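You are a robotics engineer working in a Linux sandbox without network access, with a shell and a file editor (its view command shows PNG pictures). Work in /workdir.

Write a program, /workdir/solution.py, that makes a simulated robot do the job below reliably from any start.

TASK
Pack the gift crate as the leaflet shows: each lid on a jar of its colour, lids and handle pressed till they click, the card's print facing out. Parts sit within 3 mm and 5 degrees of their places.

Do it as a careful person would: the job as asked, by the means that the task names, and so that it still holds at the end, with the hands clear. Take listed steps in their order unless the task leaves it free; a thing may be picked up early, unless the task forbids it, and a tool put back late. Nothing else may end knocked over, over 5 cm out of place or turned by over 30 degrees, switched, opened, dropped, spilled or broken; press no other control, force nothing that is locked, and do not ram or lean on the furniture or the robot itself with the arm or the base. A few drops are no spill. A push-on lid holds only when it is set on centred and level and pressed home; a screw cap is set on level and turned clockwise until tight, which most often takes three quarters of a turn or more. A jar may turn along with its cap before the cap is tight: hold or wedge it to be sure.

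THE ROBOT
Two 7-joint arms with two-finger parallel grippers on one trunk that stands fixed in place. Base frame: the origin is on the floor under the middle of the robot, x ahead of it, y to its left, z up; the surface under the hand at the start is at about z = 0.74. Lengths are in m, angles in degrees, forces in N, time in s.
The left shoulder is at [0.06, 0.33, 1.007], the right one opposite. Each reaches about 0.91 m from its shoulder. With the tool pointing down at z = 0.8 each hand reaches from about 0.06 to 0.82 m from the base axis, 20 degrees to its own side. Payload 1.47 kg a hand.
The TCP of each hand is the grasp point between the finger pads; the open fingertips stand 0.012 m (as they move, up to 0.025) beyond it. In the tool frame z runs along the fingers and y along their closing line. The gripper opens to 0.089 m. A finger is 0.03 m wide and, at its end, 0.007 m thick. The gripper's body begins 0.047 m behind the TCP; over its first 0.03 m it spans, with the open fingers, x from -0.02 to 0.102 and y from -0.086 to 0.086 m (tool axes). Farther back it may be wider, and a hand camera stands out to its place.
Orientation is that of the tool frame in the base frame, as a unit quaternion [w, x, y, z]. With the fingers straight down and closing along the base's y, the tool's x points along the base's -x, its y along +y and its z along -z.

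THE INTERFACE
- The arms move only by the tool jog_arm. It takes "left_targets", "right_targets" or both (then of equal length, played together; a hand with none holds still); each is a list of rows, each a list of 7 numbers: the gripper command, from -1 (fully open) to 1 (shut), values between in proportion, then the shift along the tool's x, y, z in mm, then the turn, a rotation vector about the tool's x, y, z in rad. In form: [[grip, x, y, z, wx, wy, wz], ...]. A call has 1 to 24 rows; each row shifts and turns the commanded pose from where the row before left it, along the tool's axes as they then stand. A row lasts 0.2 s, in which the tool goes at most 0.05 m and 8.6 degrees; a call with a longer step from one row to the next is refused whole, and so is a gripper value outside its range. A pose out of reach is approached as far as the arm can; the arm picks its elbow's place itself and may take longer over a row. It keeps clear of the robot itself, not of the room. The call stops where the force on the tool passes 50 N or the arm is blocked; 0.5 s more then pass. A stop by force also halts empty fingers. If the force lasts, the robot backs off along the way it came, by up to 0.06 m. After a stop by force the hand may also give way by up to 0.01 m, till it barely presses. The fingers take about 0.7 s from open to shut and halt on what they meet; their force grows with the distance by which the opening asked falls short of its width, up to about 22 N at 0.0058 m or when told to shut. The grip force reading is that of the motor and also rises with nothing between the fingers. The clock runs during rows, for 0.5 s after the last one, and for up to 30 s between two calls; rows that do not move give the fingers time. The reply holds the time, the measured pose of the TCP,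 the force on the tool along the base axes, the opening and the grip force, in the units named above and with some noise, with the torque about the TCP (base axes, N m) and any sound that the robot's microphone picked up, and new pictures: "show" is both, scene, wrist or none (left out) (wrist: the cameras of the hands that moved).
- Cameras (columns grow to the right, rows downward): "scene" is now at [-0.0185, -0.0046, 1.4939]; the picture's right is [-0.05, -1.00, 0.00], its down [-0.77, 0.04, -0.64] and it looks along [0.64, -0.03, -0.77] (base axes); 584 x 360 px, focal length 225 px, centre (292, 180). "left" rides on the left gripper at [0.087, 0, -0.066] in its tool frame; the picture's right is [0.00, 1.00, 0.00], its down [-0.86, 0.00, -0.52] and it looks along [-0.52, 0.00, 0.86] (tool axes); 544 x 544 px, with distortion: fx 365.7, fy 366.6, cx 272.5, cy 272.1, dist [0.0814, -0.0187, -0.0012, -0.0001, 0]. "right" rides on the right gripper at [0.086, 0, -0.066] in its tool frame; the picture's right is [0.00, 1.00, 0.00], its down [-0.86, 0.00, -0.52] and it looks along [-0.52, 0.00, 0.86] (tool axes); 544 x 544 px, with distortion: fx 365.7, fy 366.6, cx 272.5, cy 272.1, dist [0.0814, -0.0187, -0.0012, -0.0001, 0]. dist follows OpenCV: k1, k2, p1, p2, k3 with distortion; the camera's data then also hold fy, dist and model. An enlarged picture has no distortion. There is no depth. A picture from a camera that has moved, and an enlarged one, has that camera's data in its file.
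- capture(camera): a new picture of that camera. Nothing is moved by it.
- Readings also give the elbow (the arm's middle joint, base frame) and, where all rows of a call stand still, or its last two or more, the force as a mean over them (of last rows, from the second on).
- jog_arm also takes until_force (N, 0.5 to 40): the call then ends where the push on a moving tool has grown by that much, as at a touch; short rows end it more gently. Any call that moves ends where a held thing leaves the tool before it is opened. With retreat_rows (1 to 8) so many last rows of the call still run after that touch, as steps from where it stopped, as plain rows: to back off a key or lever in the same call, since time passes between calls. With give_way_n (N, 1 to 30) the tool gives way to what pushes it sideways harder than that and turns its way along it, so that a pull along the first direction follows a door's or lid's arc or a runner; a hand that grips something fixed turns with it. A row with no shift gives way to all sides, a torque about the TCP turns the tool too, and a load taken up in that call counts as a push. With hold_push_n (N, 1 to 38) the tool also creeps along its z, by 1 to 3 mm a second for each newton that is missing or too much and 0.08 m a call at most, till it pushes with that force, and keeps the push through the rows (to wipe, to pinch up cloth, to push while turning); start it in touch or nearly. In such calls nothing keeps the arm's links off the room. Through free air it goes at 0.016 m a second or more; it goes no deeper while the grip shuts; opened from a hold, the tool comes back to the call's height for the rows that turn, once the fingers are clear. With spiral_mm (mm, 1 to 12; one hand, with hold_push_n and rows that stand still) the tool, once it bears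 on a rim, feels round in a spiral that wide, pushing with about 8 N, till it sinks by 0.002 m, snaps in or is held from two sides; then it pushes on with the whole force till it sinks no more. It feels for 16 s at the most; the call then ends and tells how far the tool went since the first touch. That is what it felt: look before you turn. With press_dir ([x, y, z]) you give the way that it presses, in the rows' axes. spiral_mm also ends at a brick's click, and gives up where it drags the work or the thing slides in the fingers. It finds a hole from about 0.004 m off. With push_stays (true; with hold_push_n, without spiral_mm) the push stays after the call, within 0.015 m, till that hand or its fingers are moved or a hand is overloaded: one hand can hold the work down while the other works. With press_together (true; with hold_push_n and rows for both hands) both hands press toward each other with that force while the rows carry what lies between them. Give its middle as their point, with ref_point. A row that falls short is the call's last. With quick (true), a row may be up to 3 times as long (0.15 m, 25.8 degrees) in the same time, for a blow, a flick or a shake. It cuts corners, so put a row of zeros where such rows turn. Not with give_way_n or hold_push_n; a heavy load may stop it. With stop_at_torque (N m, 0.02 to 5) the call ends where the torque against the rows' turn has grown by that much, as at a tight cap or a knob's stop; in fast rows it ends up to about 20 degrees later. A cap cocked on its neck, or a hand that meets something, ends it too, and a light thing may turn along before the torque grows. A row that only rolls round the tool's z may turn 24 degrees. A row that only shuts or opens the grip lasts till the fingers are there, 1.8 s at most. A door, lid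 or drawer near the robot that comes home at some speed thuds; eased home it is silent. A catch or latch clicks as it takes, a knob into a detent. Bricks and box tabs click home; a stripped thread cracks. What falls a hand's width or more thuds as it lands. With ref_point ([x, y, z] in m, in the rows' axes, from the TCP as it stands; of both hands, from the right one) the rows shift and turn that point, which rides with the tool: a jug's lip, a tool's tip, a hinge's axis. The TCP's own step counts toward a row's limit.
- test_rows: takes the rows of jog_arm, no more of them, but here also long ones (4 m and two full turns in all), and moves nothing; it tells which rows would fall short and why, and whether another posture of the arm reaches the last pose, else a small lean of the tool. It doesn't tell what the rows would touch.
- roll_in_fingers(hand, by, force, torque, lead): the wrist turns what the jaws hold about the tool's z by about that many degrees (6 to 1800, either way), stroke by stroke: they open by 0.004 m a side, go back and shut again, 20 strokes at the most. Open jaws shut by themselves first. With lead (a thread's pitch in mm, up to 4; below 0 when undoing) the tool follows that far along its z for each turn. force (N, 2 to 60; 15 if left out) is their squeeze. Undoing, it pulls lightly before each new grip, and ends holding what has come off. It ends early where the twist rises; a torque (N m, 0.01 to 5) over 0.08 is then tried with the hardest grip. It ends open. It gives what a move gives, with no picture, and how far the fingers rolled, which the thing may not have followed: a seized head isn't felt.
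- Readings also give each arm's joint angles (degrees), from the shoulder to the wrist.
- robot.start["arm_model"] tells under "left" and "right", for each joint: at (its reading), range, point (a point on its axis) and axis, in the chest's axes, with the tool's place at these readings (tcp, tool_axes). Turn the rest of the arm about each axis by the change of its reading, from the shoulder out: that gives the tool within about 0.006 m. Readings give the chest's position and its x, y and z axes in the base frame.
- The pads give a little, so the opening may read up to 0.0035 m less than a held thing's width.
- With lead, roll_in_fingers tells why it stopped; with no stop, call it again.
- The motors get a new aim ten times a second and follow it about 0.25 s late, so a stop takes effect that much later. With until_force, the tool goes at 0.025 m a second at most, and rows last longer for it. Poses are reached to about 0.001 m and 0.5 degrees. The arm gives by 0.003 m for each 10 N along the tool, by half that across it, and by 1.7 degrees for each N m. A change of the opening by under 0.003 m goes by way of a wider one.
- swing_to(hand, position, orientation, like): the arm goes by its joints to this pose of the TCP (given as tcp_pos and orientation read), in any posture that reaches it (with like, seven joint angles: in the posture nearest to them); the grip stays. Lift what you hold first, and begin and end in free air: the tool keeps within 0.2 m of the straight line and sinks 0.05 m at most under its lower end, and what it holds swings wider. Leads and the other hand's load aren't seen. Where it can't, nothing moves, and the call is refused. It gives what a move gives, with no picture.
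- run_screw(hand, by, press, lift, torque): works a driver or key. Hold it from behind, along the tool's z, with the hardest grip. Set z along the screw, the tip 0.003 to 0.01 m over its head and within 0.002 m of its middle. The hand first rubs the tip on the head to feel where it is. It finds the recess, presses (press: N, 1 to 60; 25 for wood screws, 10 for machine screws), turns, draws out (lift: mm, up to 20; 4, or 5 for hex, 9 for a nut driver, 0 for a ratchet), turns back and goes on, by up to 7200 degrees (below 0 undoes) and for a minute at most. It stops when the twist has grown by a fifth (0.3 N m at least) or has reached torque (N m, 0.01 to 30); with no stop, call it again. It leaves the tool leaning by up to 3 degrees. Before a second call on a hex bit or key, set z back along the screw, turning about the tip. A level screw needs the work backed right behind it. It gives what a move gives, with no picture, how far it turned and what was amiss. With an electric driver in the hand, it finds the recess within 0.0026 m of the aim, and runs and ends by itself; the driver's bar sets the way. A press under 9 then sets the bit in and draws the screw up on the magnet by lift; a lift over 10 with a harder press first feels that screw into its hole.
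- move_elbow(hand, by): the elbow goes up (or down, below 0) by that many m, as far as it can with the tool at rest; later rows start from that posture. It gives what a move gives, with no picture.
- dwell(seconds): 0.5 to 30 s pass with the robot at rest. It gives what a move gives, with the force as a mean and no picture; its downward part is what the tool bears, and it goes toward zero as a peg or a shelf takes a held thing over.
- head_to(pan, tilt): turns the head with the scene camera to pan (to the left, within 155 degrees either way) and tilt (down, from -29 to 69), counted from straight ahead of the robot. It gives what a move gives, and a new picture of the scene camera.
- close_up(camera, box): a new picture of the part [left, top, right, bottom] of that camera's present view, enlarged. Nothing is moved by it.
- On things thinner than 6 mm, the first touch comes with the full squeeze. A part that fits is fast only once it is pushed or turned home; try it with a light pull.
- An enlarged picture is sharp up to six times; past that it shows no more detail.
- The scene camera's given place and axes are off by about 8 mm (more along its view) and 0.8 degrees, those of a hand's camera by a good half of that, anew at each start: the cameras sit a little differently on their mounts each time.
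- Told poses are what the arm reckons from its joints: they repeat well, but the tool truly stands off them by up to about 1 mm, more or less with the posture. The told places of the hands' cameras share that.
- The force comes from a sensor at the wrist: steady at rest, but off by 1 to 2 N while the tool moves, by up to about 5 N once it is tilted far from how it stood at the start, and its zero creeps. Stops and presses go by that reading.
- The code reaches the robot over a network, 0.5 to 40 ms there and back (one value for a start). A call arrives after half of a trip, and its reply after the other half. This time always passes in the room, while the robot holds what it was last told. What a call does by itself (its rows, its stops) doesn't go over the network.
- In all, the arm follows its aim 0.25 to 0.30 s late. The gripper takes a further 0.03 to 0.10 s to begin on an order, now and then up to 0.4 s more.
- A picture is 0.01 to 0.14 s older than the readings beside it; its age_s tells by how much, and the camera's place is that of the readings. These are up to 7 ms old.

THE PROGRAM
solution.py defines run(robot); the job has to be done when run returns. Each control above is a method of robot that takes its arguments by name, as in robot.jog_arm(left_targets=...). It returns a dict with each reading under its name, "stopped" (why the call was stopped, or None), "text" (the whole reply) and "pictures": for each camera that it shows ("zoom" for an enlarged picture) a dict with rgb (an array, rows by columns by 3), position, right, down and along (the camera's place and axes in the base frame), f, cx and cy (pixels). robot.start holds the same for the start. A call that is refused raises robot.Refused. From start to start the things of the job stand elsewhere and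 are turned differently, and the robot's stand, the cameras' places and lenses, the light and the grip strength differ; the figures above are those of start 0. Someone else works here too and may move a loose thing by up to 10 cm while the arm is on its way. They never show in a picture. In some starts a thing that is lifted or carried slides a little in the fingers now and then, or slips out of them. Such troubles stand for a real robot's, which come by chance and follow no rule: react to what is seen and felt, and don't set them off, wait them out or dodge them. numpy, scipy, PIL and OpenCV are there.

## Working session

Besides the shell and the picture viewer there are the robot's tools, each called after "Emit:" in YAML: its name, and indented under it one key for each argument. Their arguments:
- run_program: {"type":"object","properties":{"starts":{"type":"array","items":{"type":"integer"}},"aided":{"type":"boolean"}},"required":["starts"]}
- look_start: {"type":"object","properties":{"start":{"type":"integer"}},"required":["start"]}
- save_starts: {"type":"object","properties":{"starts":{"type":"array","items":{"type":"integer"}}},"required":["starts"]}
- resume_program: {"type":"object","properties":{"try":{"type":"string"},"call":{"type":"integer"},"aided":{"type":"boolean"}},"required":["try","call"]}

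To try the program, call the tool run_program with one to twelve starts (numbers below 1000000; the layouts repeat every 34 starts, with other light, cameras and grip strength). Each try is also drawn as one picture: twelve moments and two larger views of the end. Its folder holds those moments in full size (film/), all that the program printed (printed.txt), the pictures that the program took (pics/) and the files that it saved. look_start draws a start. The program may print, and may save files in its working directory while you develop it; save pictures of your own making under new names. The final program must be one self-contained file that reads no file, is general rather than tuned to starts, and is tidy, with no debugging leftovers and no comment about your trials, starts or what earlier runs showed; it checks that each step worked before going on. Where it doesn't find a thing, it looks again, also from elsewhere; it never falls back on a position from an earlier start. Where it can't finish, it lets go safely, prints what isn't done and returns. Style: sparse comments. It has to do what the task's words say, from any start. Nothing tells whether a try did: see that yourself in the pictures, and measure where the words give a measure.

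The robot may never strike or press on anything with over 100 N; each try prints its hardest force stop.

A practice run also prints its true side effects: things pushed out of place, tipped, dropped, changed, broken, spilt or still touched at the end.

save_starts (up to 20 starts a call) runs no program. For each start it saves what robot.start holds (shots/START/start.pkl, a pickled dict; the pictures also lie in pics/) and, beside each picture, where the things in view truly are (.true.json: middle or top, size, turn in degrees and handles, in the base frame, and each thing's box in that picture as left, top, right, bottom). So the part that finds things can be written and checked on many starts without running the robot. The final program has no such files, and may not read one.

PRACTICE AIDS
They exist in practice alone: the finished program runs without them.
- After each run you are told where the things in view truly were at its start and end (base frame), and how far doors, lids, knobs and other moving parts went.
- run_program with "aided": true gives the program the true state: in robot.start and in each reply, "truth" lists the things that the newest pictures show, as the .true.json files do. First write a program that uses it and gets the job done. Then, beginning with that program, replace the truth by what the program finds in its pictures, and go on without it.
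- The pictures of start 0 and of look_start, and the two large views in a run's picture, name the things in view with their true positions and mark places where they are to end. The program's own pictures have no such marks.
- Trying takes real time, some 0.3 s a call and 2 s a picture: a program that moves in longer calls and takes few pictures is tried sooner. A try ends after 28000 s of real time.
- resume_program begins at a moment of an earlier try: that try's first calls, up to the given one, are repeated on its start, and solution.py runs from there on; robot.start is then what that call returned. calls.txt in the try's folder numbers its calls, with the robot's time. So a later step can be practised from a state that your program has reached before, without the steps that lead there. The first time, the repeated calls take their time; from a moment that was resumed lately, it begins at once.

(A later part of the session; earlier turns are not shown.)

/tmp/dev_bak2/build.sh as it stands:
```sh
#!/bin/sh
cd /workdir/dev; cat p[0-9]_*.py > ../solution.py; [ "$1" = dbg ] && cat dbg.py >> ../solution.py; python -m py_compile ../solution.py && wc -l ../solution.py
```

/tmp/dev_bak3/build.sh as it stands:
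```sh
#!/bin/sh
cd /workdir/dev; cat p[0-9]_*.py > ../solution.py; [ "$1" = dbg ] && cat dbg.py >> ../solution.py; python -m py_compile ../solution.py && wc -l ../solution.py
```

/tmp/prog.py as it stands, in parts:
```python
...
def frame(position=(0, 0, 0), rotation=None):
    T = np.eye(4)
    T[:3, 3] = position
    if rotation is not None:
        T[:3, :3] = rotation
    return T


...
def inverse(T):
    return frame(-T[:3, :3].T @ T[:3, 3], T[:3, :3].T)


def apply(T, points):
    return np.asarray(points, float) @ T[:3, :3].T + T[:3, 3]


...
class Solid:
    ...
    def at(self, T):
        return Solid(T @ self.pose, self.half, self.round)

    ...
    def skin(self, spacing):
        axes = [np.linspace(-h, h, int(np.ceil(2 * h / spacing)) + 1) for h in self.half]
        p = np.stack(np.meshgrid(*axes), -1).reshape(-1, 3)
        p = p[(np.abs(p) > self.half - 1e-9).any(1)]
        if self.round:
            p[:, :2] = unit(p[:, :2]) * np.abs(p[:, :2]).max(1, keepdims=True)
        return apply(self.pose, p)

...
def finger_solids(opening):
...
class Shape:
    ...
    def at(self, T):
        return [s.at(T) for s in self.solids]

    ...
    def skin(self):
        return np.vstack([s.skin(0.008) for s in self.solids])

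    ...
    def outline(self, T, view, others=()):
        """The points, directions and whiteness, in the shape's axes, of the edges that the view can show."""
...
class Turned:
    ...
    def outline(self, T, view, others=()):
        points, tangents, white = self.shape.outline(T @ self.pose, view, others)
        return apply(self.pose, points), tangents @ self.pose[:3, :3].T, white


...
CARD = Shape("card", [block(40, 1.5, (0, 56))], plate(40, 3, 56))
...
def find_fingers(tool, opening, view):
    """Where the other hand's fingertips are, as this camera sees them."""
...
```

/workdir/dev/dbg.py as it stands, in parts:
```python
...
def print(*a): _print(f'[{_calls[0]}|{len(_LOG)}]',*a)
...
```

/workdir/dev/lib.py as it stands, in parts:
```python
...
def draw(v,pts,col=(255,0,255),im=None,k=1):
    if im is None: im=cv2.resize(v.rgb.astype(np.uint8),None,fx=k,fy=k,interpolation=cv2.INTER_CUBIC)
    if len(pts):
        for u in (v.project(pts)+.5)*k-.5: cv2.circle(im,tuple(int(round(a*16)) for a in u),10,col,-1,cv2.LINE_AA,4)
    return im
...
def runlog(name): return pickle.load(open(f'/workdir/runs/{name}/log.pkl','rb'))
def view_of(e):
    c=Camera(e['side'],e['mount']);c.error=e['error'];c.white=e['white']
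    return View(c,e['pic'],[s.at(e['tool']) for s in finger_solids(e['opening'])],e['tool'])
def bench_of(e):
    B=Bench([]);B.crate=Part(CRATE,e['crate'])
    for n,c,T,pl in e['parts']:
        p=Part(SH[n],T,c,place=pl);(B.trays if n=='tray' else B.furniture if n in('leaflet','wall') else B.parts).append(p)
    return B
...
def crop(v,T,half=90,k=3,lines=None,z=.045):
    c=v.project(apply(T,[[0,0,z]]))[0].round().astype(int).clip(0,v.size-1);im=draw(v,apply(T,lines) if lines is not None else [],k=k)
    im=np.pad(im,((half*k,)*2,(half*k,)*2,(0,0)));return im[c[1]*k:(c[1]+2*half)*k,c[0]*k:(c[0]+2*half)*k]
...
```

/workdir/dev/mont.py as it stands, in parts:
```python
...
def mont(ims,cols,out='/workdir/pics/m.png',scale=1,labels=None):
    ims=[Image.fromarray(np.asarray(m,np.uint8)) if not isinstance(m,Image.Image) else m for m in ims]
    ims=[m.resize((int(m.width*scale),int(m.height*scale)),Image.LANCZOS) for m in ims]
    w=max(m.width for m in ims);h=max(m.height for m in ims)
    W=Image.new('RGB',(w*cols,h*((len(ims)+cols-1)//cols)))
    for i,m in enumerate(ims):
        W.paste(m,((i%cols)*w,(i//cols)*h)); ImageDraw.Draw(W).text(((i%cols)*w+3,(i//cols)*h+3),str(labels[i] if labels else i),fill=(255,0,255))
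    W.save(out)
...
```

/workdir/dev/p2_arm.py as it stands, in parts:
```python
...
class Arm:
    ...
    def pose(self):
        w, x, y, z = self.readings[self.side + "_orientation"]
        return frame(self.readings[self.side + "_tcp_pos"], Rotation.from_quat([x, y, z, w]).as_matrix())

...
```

```bash
cd /workdir/runs; head -24 027_start69/printed.txt | grep -v missing | cut -c1-150; echo; grep -v missing 027_start73/printed.txt | head -75 | cut -c1-130; echo;  grep -v missing 027_start82/printed.txt | head -24 | cut -c1-130
```

```text
[80|15] DROP long divider [0.788 0.135 0.837]
[80|15] Trying again: the long divider was dropped.
[95|18] hunt long divider 0.84 [788.2 134.5 765.9] 0.3
[133|24]   SLIP 248.6 taken at (246.5, [0.7859, 0.1977, 0.7932]) now [0.7861, 0.1977, 0.8138] in ['advance', '_fetch2', 'fetch', 'lift']
[133|24] Trying again: the long divider slipped out of the fingers.
[148|27] hunt long divider 0.9 [789.5 136.7 765.9] 0.48
[230|35]     jog_arm t=439.6 None thud
[232|35] DROP short divider [0.724 0.125 0.85 ]
[232|35] Trying again: the short divider was dropped.
[247|38] hunt short divider 0.87 [730.7 134.1 756.7] 52.2
[281|43] Trying again: the short divider could not be reached with the fingers.
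[294|46] hunt short divider 0.81 [731.4 133.8 757.2] 53.7
[326|51] Trying again: the short divider could not be reached with the fingers.
[339|54] hunt short divider 0.91 [731.2 134.2 757.1] 52.2
[371|58] Trying again: the short divider could not be reached with the fingers.
[384|61] hunt short divider 0.91 [731.3 134.4 757.2] 51.7
[417|66] Trying again: the short divider could not be reached with the fingers.
[430|69] hunt short divider 0.81 [733.  135.3 757.1] 53.0
[489|82] hunt green jar 0.7 [ 768.9 -183.3  783.1] 1.8
[499|85] hunt green jar 0.74 [ 769.6 -183.9  783.2] 0.94

[67|11] DROP long divider [0.78  0.279 0.847]
[67|11] Trying again: the long divider was dropped.
[82|14] hunt long divider 0.77 [764.9 280.7 758.9] 51.1
[89|14] slide [659.5 393.3 770.6] [-80.    0.1] 0.01
[103|15] Trying again: the long divider had to be drawn nearer with the tray.
[116|18] moved yellow jar [523.8 293.8]
[116|18] moved yellow jar [567.3 215.2]
[116|18] hunt long divider 0.85 [686.4 281.3 758.4] 51.1
[170|27] take long divider 5.6
[171|27] Trying again: the long divider was not between the fingers.
[185|30] hunt long divider 0.71 [691.6 281.5 758. ] 51.3
[195|33] hunt long divider 0.81 [691.8 281.6 758.4] 50.9
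[247|42] take long divider 5.2
[248|42] Trying again: the long divider was not between the fingers.
[262|45] hunt long divider 0.74 [695.4 281.9 758.2] 51.1
[312|54] take long divider 5.6
[313|54] Trying again: the long divider was not between the fingers.
[327|57] hunt long divider 0.75 [695.4 281.9 758.8] 50.9
[383|66] take long divider 5.2
[384|66] Trying again: the long divider was not between the fingers.
[398|69] hunt long divider 0.72 [698.6 282.  758.9] 50.9
[452|78] take long divider 5.2
[453|78] Trying again: the long divider was not between the fingers.
[467|81] hunt long divider 0.74 [700.2 282.3 759. ] 50.7
[519|90] take long divider 5.6
[520|90] Trying again: the long divider was not between the fingers.
[534|93] hunt long divider 0.77 [700.5 282.5 759.2] 50.9
[586|102] take long divider 5.6
[587|102] Trying again: the long divider was not between the fingers.
[601|105] hunt long divider 0.79 [700.8 282.7 758.9] 50.8
[651|114] take long divider 5.2
[652|114] Trying again: the long divider was not between the fingers.
[652|114] FAILED long divider too many tries
[656|115] confirm short divider 0.25 [-4.4 -0.1]
[656|115] Trying again: the short divider is not where it was.
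[669|118] hunt short divider 0.73 [704.1 250.5 759.5] 128.9
[724|129] hunt long divider 0.72 [705.2 282.  758.8] 50.9
[727|130] confirm short divider 0.14 [-3.5 -0. ]
[727|130] Trying again: the short divider is not where it was.
[740|133] hunt short divider 0.96 [643.3 271.8 767. ] 0.28
[803|142] DROP short divider [0.65  0.263 0.836]
[803|142] Trying again: the short divider was dropped.
[818|145] hunt short divider 0.87 [626.2 268.1 758. ] 120.6
[871|154] take short divider 6.0
[872|154] Trying again: the short divider was not between the fingers.
[886|157] hunt short divider 0.82 [626.4 267.6 756.7] 122.8
[941|166] take short divider 7.2
[942|166] Trying again: the short divider was not between the fingers.
[956|169] hunt short divider 0.87 [624.6 268.1 756.9] 121.8
[1006|178] take short divider 6.8
[1007|178] Trying again: the short divider was not between the fingers.
[1021|181] hunt short divider 0.87 [624.9 266.8 756.5] 120.4
[1078|190] take short divider 6.8
[1079|190] Trying again: the short divider was not between the fingers.
[1093|193] hunt short divider 0.86 [624.6 266.2 756.5] 120.2
[1146|202] take short divider 6.4
[1147|202] Trying again: the short divider was not between the fingers.
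[1161|205] hunt short divider 0.83 [624.6 266.4 755.9] 119.5
[1211|214] take short divider 6.4
[1212|214] Trying again: the short divider was not between the fingers.
[1226|217] hunt short divider 0.85 [624.1 266.4 755.9] 119.0
[1282|226] take short divider 7.2
[1283|226] Trying again: the short divider was not between the fingers.
[1283|226] FAILED short divider too many tries
[1305|227]     jog_arm t=2930.3 None thud
[1307|227] DROP card [ 0.765 -0.255  0.853]
[1307|227] Trying again: the card was dropped.
[1322|230] hunt card 0.95 [ 764.5 -257.2  772.9] 0.26
[1378|241] hunt short divider 0.87 [624.5 265.4 755.7] 118.4
[1404|244] load card 0.64 [ 0.5  0.1 -0.2] 0.09
[1426|245] slide [580.2 394.9 770.6] [78.3 -1.6] 0.01
[1443|246] slide [684.1 147.8 770.6] [-25.4  -1.5] 0.0
[1456|247] Not packed: long divider, short divider, short divider.
[1457|247] FINAL 16 worst 470.4 14 out
[1457|247] calls 1457 cpu 1125

[63|11]   SLIP 107.8 taken at (105.4, [0.7762, 0.2343, 0.7933]) now [0.7778, 0.2343, 0.8494] in ['advance', '_fetch2', 'fetch', 'r
[63|11] Trying again: the long divider slipped out of the fingers.
[78|14] hunt long divider 0.95 [777.8 174.6 766.3] 0.35
[109|16] DROP long divider [0.785 0.18  0.843]
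[109|16] Trying again: the long divider was dropped.
[124|19] hunt long divider 0.92 [766.6 181.  758.7] 129.4
[131|19] slide [659.4 294.5 770.6] [-80.    0.1] 0.0
[145|20] Trying again: the long divider had to be drawn nearer with the tray.
[158|23] hunt long divider 0.91 [687.8 183.7 759. ] 129.3
[181|25] take long divider 5.5
[182|25] Trying again: the long divider was not between the fingers.
[196|28] hunt long divider 0.86 [688.  183.2 758.9] 129.2
[215|30] take long divider 5.2
[216|30] Trying again: the long divider was not between the fingers.
[230|33] hunt long divider 0.95 [699.2 182.  759. ] 129.3
[254|35] take long divider 4.2
[255|35] Trying again: the long divider was not between the fingers.
[269|38] hunt long divider 0.84 [706.5 181.9 758.5] 129.2
[290|40] take long divider 4.8
[291|40] Trying again: the long divider was not between the fingers.
[305|43] hunt long divider 0.95 [718.4 180.6 764.5] 170.2
[330|45] hand_over long divider
[387|49] confirm short divider 0.14 [-1.9 -0.1]
[387|49] Trying again: the short divider is not where it was.
```

```bash
cd /workdir/dev; cat > t34.py <<'E'
from t24 import *
ims=[];lab=[]
for n,i in (('027_start79',16),('027_start79',18),('027_start79',27),('027_start79',41)):
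    e=runlog(n)[i];v=view_of(e);nm,tool,g,op=e['other'];t2=find_fingers(tool,op,v);print((inverse(tool)@t2)[:3,3]*1000)
    im=None
    for T,c in ((tool,(255,0,255)),(t2,(0,255,255))):
        im=draw(v,apply(T@inverse(g),SH[nm].outline(T@inverse(g),v)[0]),c,im,2)
        im=draw(v,np.vstack([s.at(T).skin(.004) for s in finger_solids(op)[:1]]),c,im,2)
    ims.append(im[250:800,250:850]);lab.append(f'{n} {i}')
L=runlog('027_start79')
for i in (35,36,37,39):
    e=L[i];v=view_of(e);c=[p for p in bench_of(L[38]).parts if p.shape is CARD][0]
    ims.append(crop(v,c.pose@frame(CARD.middle),90,3,CARD.outline(c.pose,v)[0]-CARD.middle,0));lab.append(i)
mont(ims,4,labels=lab,scale=.8)
E
python t34.py
```

```text
[ 4.9333 -0.0001  1.3981]
[0.093  0.0017 1.3684]
[-5.932   0.0001  0.5548]
[-0.4339  0.0017  1.1782]
```

View /workdir/pics/m.png

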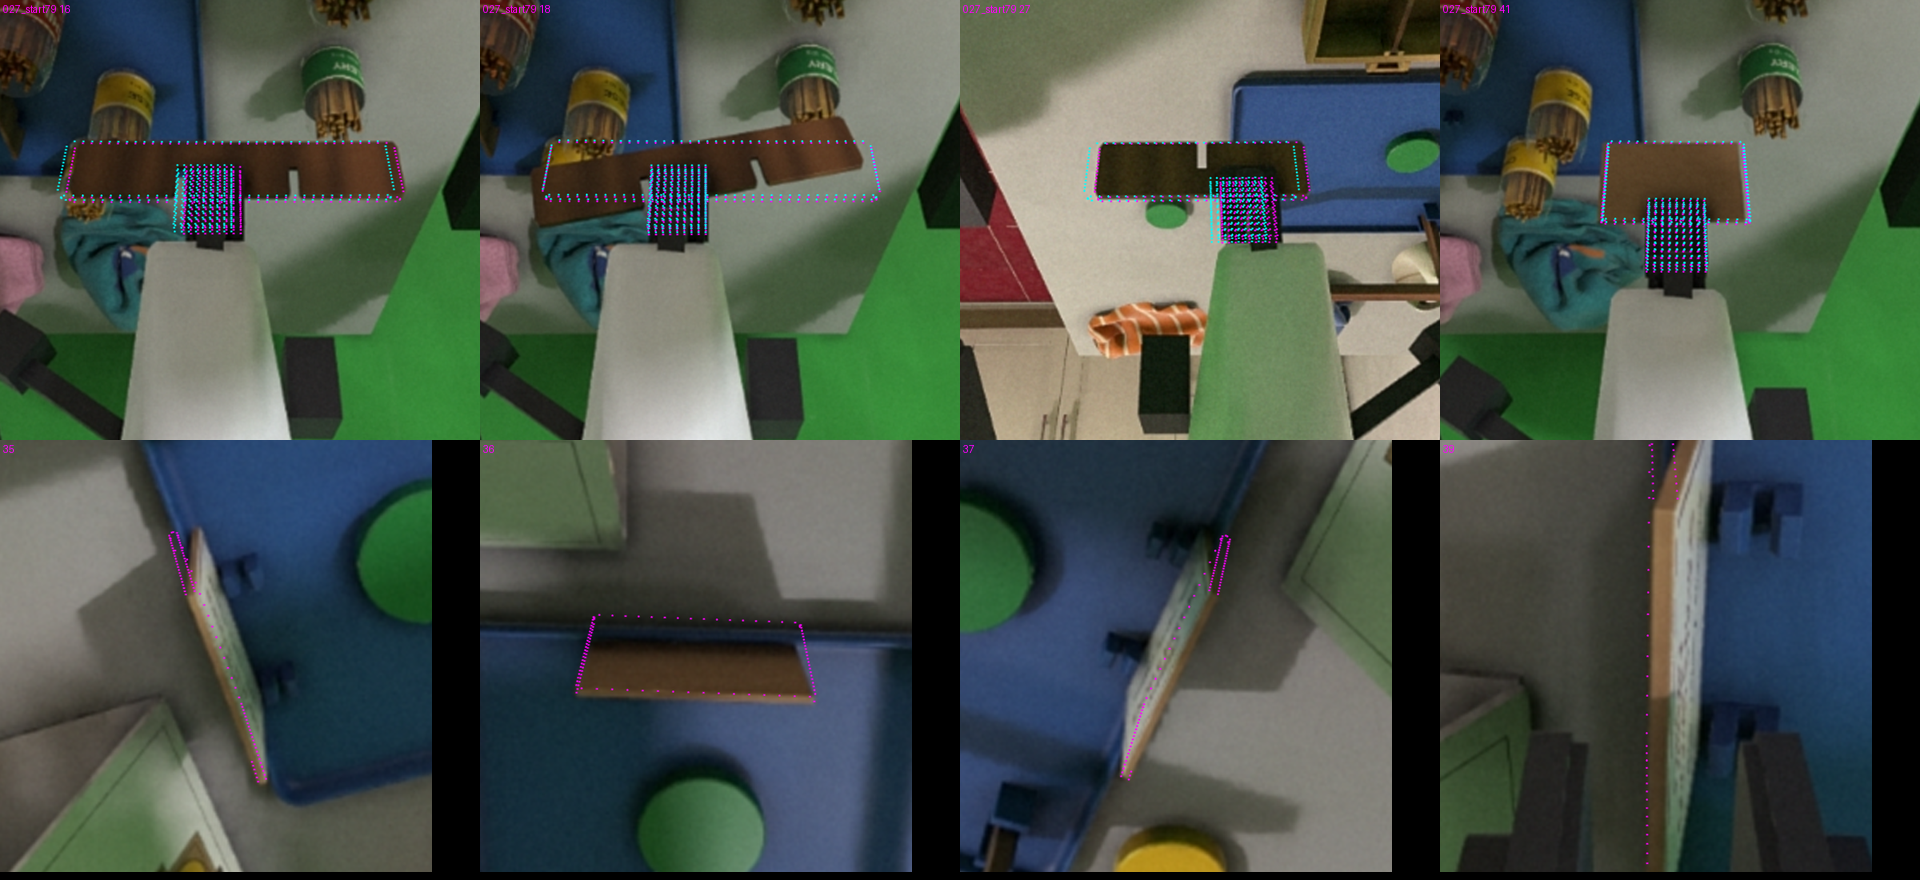

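```bash
cd /workdir; ls dev; wc -l dev/p[0-9]_*.py; cat dev/build.sh
```

```text
_e.py
build.sh
cal.pkl
cal0.py
cal11.pkl
d1.py
dbg.py
drop.py
drop2.py
drop3.py
drop4.py
drop5.py
ds.py
e1.py
e2.py
e3.py
e4.py
e5.py
e6.py
e7.py
e8.py
ed.py
lib.py
m1.py
m2.py
mock.py
mont.py
off.py
p0_head.py
p1_model.py
p2_arm.py
p3_view.py
p4_shape.py
p5_fit.py
p6_find.py
p6_hunt.py
p7_plan.py
p8_bench.py
p9_task.py
t1.py
t10.py
t11.py
t12.py
t13.py
t14.py
t15.py
t16.py
t17.py
t18.py
t19.py
t2.py
t20.py
t21.py
t22.py
t23.py
t24.py
t25.py
t26.py
t27.py
t28.py
t29.py
t3.py
t30.py
t31.py
t32.py
t33.py
t34.py
t4.py
t5.py
t6.py
t7.py
t8.py
t9.py
v.py
x1.py
x2.py
xlib.py
    77 dev/p0_head.py
   133 dev/p1_model.py
   169 dev/p2_arm.py
   157 dev/p3_view.py
   189 dev/p4_shape.py
    99 dev/p5_fit.py
   172 dev/p6_find.py
    95 dev/p6_hunt.py
   387 dev/p7_plan.py
   148 dev/p8_bench.py
   644 dev/p9_task.py
  2270 total
#!/bin/sh
# dbg [extra]: debug build; no argument: clean build (lines that start with note( are left out)
cd /workdir/dev
if [ "$1" = dbg ]; then cat p[0-9]_*.py dbg.py $2 > ../solution.py; else cat p[0-9]_*.py | grep -v '^ *note(' > ../solution.py; fi
python -m py_compile ../solution.py && wc -l ../solution.py
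```

```bash
cd /workdir; cat dev/p0_head.py dev/p1_model.py dev/p2_arm.py
```

```text
"""Packs the gift crate in the leaflet's order: dividers, jars, lids, handle, card."""
import copy
import itertools
from dataclasses import dataclass, replace
from functools import cache, cached_property

import cv2
import numpy as np
from scipy.spatial.transform import Rotation


# ---------------------------------------------------------------- rigid motions

def frame(position=(0, 0, 0), rotation=None):
    T = np.eye(4)
    T[:3, 3] = position
    if rotation is not None:
        T[:3, :3] = rotation
    return T


def shift(x=0.0, y=0.0, z=0.0):
    return frame((x, y, z))


def turn(axis, degrees):
    c, s = np.cos(np.radians(degrees)), np.sin(np.radians(degrees))
    i, j = {"x": (1, 2), "y": (2, 0), "z": (0, 1)}[axis]
    T = np.eye(4)
    T[i, i], T[i, j], T[j, i], T[j, j] = c, -s, s, c
    return T


def twist(six):
    return frame(six[:3], cv2.Rodrigues(np.array(six[3:6], float))[0])


def inverse(T):
    return frame(-T[:3, :3].T @ T[:3, 3], T[:3, :3].T)


def apply(T, points):
    return np.asarray(points, float) @ T[:3, :3].T + T[:3, 3]


def rotvec(R):
    return Rotation.from_matrix(R[:3, :3]).as_rotvec()


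def heading(T):
    return np.degrees(np.arctan2(T[1, 0], T[0, 0]))


def wrap(degrees):
    return (degrees + 180) % 360 - 180


def unit(v):
    return v / np.maximum(np.linalg.norm(v, axis=-1, keepdims=True), 1e-12)


def apart(A, B):
    """Distance (m) and angle (degrees) between two poses."""
    return np.linalg.norm(A[:3, 3] - B[:3, 3]), np.degrees(np.linalg.norm(rotvec(A[:3, :3].T @ B[:3, :3])))


def span(half, step):
    n = int(round(half / step))
    return np.arange(-n, n + 1) * step


def freedom(shifts, turns):
    """How far a pose may be off: along its axes in mm, about them in degrees."""
    return np.r_[np.broadcast_to(shifts, 3) / 1000, np.radians(np.broadcast_to(turns, 3))]


STANDING = freedom((10, 10, 0.1), (0.02, 0.02, 10))

# ---------------------------------------------------------------- solids

TABLE, TABLE_EDGE = 0.74, 0.25
TRAY_FLOOR = 0.004
DOWN = turn("y", 180)


@dataclass
class Solid:
    """A box, or a cylinder about its own z."""
    pose: np.ndarray
    half: np.ndarray
    round: bool = False

    def at(self, T):
        return Solid(T @ self.pose, self.half, self.round)

    @cached_property
    def bounds(self):
        size = np.abs(self.pose[:3, :3]) @ self.half
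        return self.pose[:3, 3] - size, self.pose[:3, 3] + size

    def distance(self, points):
        q = np.abs((points - self.pose[:3, 3]) @ self.pose[:3, :3])
        if self.round:
            q = np.stack([np.hypot(q[..., 0], q[..., 1]), q[..., 2]], -1) - self.half[1:]
        else:
            q = q - self.half
        return np.linalg.norm(np.maximum(q, 0), axis=-1) + np.minimum(q.max(-1), 0)

    def may_hide(self, eye, points):
        to, rays = self.pose[:3, 3] - eye, unit(points - eye)
        return (to @ to - (rays @ to).max() ** 2) < (np.linalg.norm(self.half) + 0.005) ** 2

    def hides(self, eye, points, grow=0.0):
        back = inverse(self.pose)
        o = apply(back, eye)
        d = apply(back, points) - o
        d = np.where(np.abs(d) < 1e-9, 1e-9, d)
        half = self.half + grow
        a, b = (-half - o) / d, (half - o) / d
        enter, leave = np.minimum(a, b).max(-1), np.maximum(a, b).min(-1)
        if self.round:
            dd = (d[..., :2] ** 2).sum(-1)
            mid = -(d[..., :2] @ o[:2]) / dd
            chord = mid ** 2 - (o[:2] @ o[:2] - half[0] ** 2) / dd
            root = np.sqrt(np.maximum(chord, 0))
            enter, leave = np.maximum(enter, mid - root), np.minimum(leave, mid + root)
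        return (enter < leave) & (enter < 1) & (leave > 0)

    def skin(self, spacing):
        axes = [np.linspace(-h, h, int(np.ceil(2 * h / spacing)) + 1) for h in self.half]
        p = np.stack(np.meshgrid(*axes), -1).reshape(-1, 3)
        p = p[(np.abs(p) > self.half - 1e-9).any(1)]
        if self.round:
            p[:, :2] = unit(p[:, :2]) * np.abs(p[:, :2]).max(1, keepdims=True)
        return apply(self.pose, p)

    def facets(self, spacing):
        """Points spread over the surface, and for each its outward normal times its area."""
        points, areas = [], []
        for normal in np.vstack([np.eye(3), -np.eye(3)]):
            counts = np.where(normal, 1, np.ceil(2 * self.half / spacing))
            grid = np.stack(np.meshgrid(*[(2 * np.arange(n) + 1) / n - 1 for n in counts]), -1).reshape(-1, 3)
            points.append((grid + normal) * self.half)
            areas += [4 * self.half.prod() * normal / self.half / len(grid)] * len(grid)
        p, a = np.vstack(points), np.array(areas)
        if self.round:
            p[:, :2] = unit(p[:, :2]) * np.abs(p[:, :2]).max(1, keepdims=True)
            a[:, :2] = unit(p[:, :2]) * np.linalg.norm(a[:, :2], axis=1, keepdims=True)
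        return apply(self.pose, p), a @ self.pose[:3, :3].T


def block(x, y, z):
    """A box given by its extents in mm; a single number stands for plus and minus that."""
    ends = np.array([(-e, e) if np.isscalar(e) else sorted(e) for e in (x, y, z)]) / 1000
    return Solid(frame(ends.mean(1)), (ends[:, 1] - ends[:, 0]) / 2)


def drum(radius, z):
    return Solid(block(radius, radius, z).pose, block(radius, radius, z).half, True)


def link(a, b, width, thickness):
    """A bar between two points (mm) of the tool's y-z plane."""
    a, b = np.array([0, *a]) / 1000, np.array([0, *b]) / 1000
    pose = frame((a + b) / 2) @ turn("x", np.degrees(np.arctan2(b[2] - a[2], b[1] - a[1])))
    return Solid(pose, np.array([width / 2000, np.linalg.norm(b - a) / 2, thickness / 2000]))


def fingertip(opening):
    """How far the fingertips stand beyond the TCP."""
    return np.sqrt(0.052 ** 2 - (opening / 2 - 0.010) ** 2) - 0.0268


def finger_solids(opening):
    w, tip = opening * 500, fingertip(opening) * 1000
    pivot = (w + 12, tip - 47)
    knuckle = (np.interp(w, (0, 22, 44), (48, 66, 81)), np.interp(w, (0, 22, 44), (-41, -50, -67)))
    one = [block(15, (w, w + 7), (tip - 40, tip)), block(8, (w + 7, w + 14), (tip - 42, tip - 8)),
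           block(14, (w + 2, w + 20), (tip - 54, tip - 40)), link(pivot, (22, -52), 28, 12),
           link(pivot, knuckle, 16, 13), link(knuckle, (45, -82), 16, 14)]
    return one + [s.at(turn("z", 180)) for s in one]


PALM = [block((-24, 30), 54, (-90, -47)), block((-36, 38), 56, (-150, -90)), drum(50, (-200, -150)),
        drum(68, (-310, -190)), block((-56, -30), 16, (-126, -78))]
CAMERA_MOUNT = [block(14, 14, 14).at(shift(0.092, 0, -0.083) @ turn("y", -31)),
                block(30, 7, 7).at(shift(0.060, 0, -0.104) @ turn("y", -31))]


def hand_solids(T, opening):
    return [s.at(T) for s in finger_solids(opening) + PALM + CAMERA_MOUNT]


@cache
def hand_points(*openings):
    fingers = [s.skin(0.005) for opening in openings for s in finger_solids(opening)]
    return np.vstack(fingers + [s.skin(0.014) for s in PALM + CAMERA_MOUNT])


def clearance(points, solids, limit=0.03):
    """Smallest distance from the points to the solids, counted up to limit."""
    points = points[points[:, 2] < max((s.bounds[1][2] for s in solids), default=0) + limit]
    low, high = points.min(0, initial=9) - limit, points.max(0, initial=-9) + limit
    best = limit
    for s in solids:
        a, b = s.bounds
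        if (a < high).all() and (b > low).all():
            near = points[points[:, 2] < b[2] + limit]
            best = min(best, s.distance(near).min(initial=limit))
    return best

# ---------------------------------------------------------------- arms

MAX_OPENING = 0.0888
STRETCH = (0.19, 0.646)
ROLL_LIMIT = 158
TOUCH, LIGHT_TOUCH = 4, 2.5
FELL_SHORT = "fell short"


class Trouble(Exception):
    """A step did not work; it may be tried again."""


class Lost(Trouble):
    """A part has to be looked for."""

    def __init__(self, part, why):
        super().__init__(f"the {part} {why}")
        self.part = part


def tool_pose(position, yaw, tilt=0.0):
    """Fingers down, turned about the vertical, then tilted about their closing line."""
    return frame(position) @ turn("z", yaw) @ DOWN @ turn("y", tilt)


def yaw_and_swing(T):
    q = Rotation.from_matrix((T @ DOWN)[:3, :3]).as_quat()
    yaw = np.degrees(2 * np.arctan2(q[2], q[3]))
    return yaw, rotvec(turn("z", -yaw) @ T @ DOWN)


def between(A, B, extra_turn=0, step=0.045):
    """Poses from A (left out) to B; whatever is upright in the hand at both ends stays so."""
    (ya, sa), (yb, sb) = yaw_and_swing(A), yaw_and_swing(B)
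    spin = wrap(yb - ya) + extra_turn
    angle = np.hypot(spin, np.degrees(np.linalg.norm(sb - sa)))
    n = int(max(1, np.ceil(apart(A, B)[0] / step - 1e-6), np.ceil(angle / 7.5)))
    return [frame(A[:3, 3] + f * (B[:3, 3] - A[:3, 3])) @ turn("z", ya + f * spin)
            @ twist([0, 0, 0, *(sa + f * (sb - sa))]) @ DOWN for f in np.arange(1, n + 1) / n]


class Arm:
    def __init__(self, robot, side, readings):
        self.robot, self.side, self.readings = robot, side, readings
        self.sign = 1 if side == "left" else -1
        self.shoulder = np.array(readings["chest position"]) + robot.start["arm_model"][side]["point"][0]
        self.rest = tool_pose((0.34, 0.60 * self.sign, 1.03), 130 * self.sign)
        self.ready = tool_pose((0.42, 0.22 * self.sign, 1.05), 100 * self.sign)
        self.camera = None
        self.aim = self.pose
        self.command = -1.0
        self.heard = ""
        self.load = self.grip = None
        self.barred = []

    @property
    def pose(self):
        w, x, y, z = self.readings[self.side + "_orientation"]
        return frame(self.readings[self.side + "_tcp_pos"], Rotation.from_quat([x, y, z, w]).as_matrix())

    @property
    def opening(self):
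        return self.readings[self.side + "_width"]

    @property
    def load_pose(self):
        return self.pose @ inverse(self.grip.pose)

    @property
    def points(self):
        """The skin of the hand and of its load, in the tool's axes."""
        points = hand_points(round(self.opening, 3))
        return np.vstack([points, apply(inverse(self.grip.pose), self.load.shape.skin)]) if self.load else points

    def posture(self, T):
        """Distance from shoulder to wrist, and the last joint's angle, with the elbow up."""
        x, y, z = (T[:3, 3] - 0.247 * T[:3, 2] - self.shoulder) @ T[:3, :3]
        return np.hypot(z, np.hypot(x, y) - 0.0757), self.sign * np.degrees(np.arctan2(y, x))

    def drawn_in(self, T):
        """The nearest pose at the same height that the arm can stretch to."""
        inward = unit((self.shoulder - T[:3, 3]) * [1, 1, 0])
        for _ in range(6):
            T = frame(inward * max(0, self.posture(T)[0] - STRETCH[1] + 0.001)) @ T
        return T

    def note(self, reply):
        self.readings.update({k: v for k, v in reply.items() if k != "pictures"})
        self.heard += str(reply.get("heard", ""))
        if self.load and (self.opening < 0.5 * self.grip.width or "left the tool" in str(reply.get("stopped"))):
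            self.load.pose, self.aim = self.load_pose, self.pose
            lost, self.load = self.load, None
            raise Lost(lost, "slipped out of the fingers")
        return reply

    def follow(self, poses, **options):
        """Runs through the poses; returns why the arm stopped, if it did."""
        poses = [T for A, B in zip([self.aim] + poses, poses) for T in between(A, B, step=0.049)]
        for i in range(0, len(poses), 24):
            rows = []
            for T in poses[i:i + 24]:
                step = inverse(self.aim) @ T
                rows.append([self.command, *(step[:3, 3] * 1000).tolist(), *rotvec(step).tolist()])
                self.aim = T
            reply = self.note(self.robot.jog_arm(**{self.side + "_targets": rows}, **options))
            miss = inverse(self.aim) @ self.pose
            if reply["stopped"] or np.greater(apart(self.aim, self.pose), (0.012, 5)).any():
                self.aim = self.pose
                return reply["stopped"] or FELL_SHORT
            self.aim = self.aim @ twist(0.5 * np.r_[miss[:3, 3], rotvec(miss)])
        return None

    def move(self, T, step=0.045, **options):
        return self.follow(between(self.aim, T, step=step), **options)

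    def column(self, T, step):
        """Poses straight up or down to T, bent inward only where the arm is too short."""
        heights = self.aim[2, 3] - T[2, 3]
        base = T if heights > 0 else shift(z=-heights) @ self.aim
        return [self.drawn_in(shift(z=h) @ base) for h in np.linspace(heights, 0, int(abs(heights) / step) + 2)[1:]]

    def lower(self, T, force=TOUCH, step=0.004):
        return self.follow(self.column(T, step), until_force=force)

    def lift(self, height, step=0.01):
        return self.follow(self.column(shift(z=height) @ self.aim, step))

    def feel_along(self, poses):
        """Goes through the poses, yielding to what it meets at its side; returns whether it was held up from below."""
        short = np.zeros(3)
        for T in poses:
            if self.move(frame(short) @ T, step=0.002, until_force=TOUCH):
                short = (self.pose - T)[:3, 3]
                if short[2] > 0.002:
                    return True
        return False

    def rub(self, way):
        """Moves by a level vector while pressing lightly down."""
        self.move(frame(way) @ self.aim, step=0.003, hold_push_n=3, press_dir=(-self.aim[2, :3]).tolist())
        self.aim = self.pose

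    def move_over(self, T):
        if self.move(self.drawn_in(shift(z=max(0, self.aim[2, 3] - T[2, 3])) @ T)):
            self.barred.append(T)
            raise Trouble("the hand did not get to its pose")

    def settle(self, T, tolerance=0.0005):
        for _ in range(4):
            if np.less(apart(self.pose, T), (tolerance, 0.4)).all():
                return
            if self.move(T, step=0.02):
                raise Trouble("the hand did not get to its pose")

    def swing(self, T):
        wrist = T[:3, 3] - 0.247 * T[:3, 2] - self.shoulder
        like = [-self.sign * np.degrees(np.arctan2(wrist[1], wrist[0])), 10, 0, 100, 0, 75, self.posture(T)[1]]
        x, y, z, w = Rotation.from_matrix(T[:3, :3]).as_quat().tolist()
        self.note(self.robot.swing_to(hand=self.side, position=T[:3, 3].tolist(), orientation=[w, x, y, z],
                                      like=[float(a) for a in like]))
        self.aim = self.pose

    def open_to(self, opening):
        before, self.command = self.command, float(np.clip(1 - 2 * opening / MAX_OPENING, -1, 1))
        if self.command != before:
            self.note(self.robot.jog_arm(**{self.side + "_targets": [[self.command, 0, 0, 0, 0, 0, 0]]}))
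```

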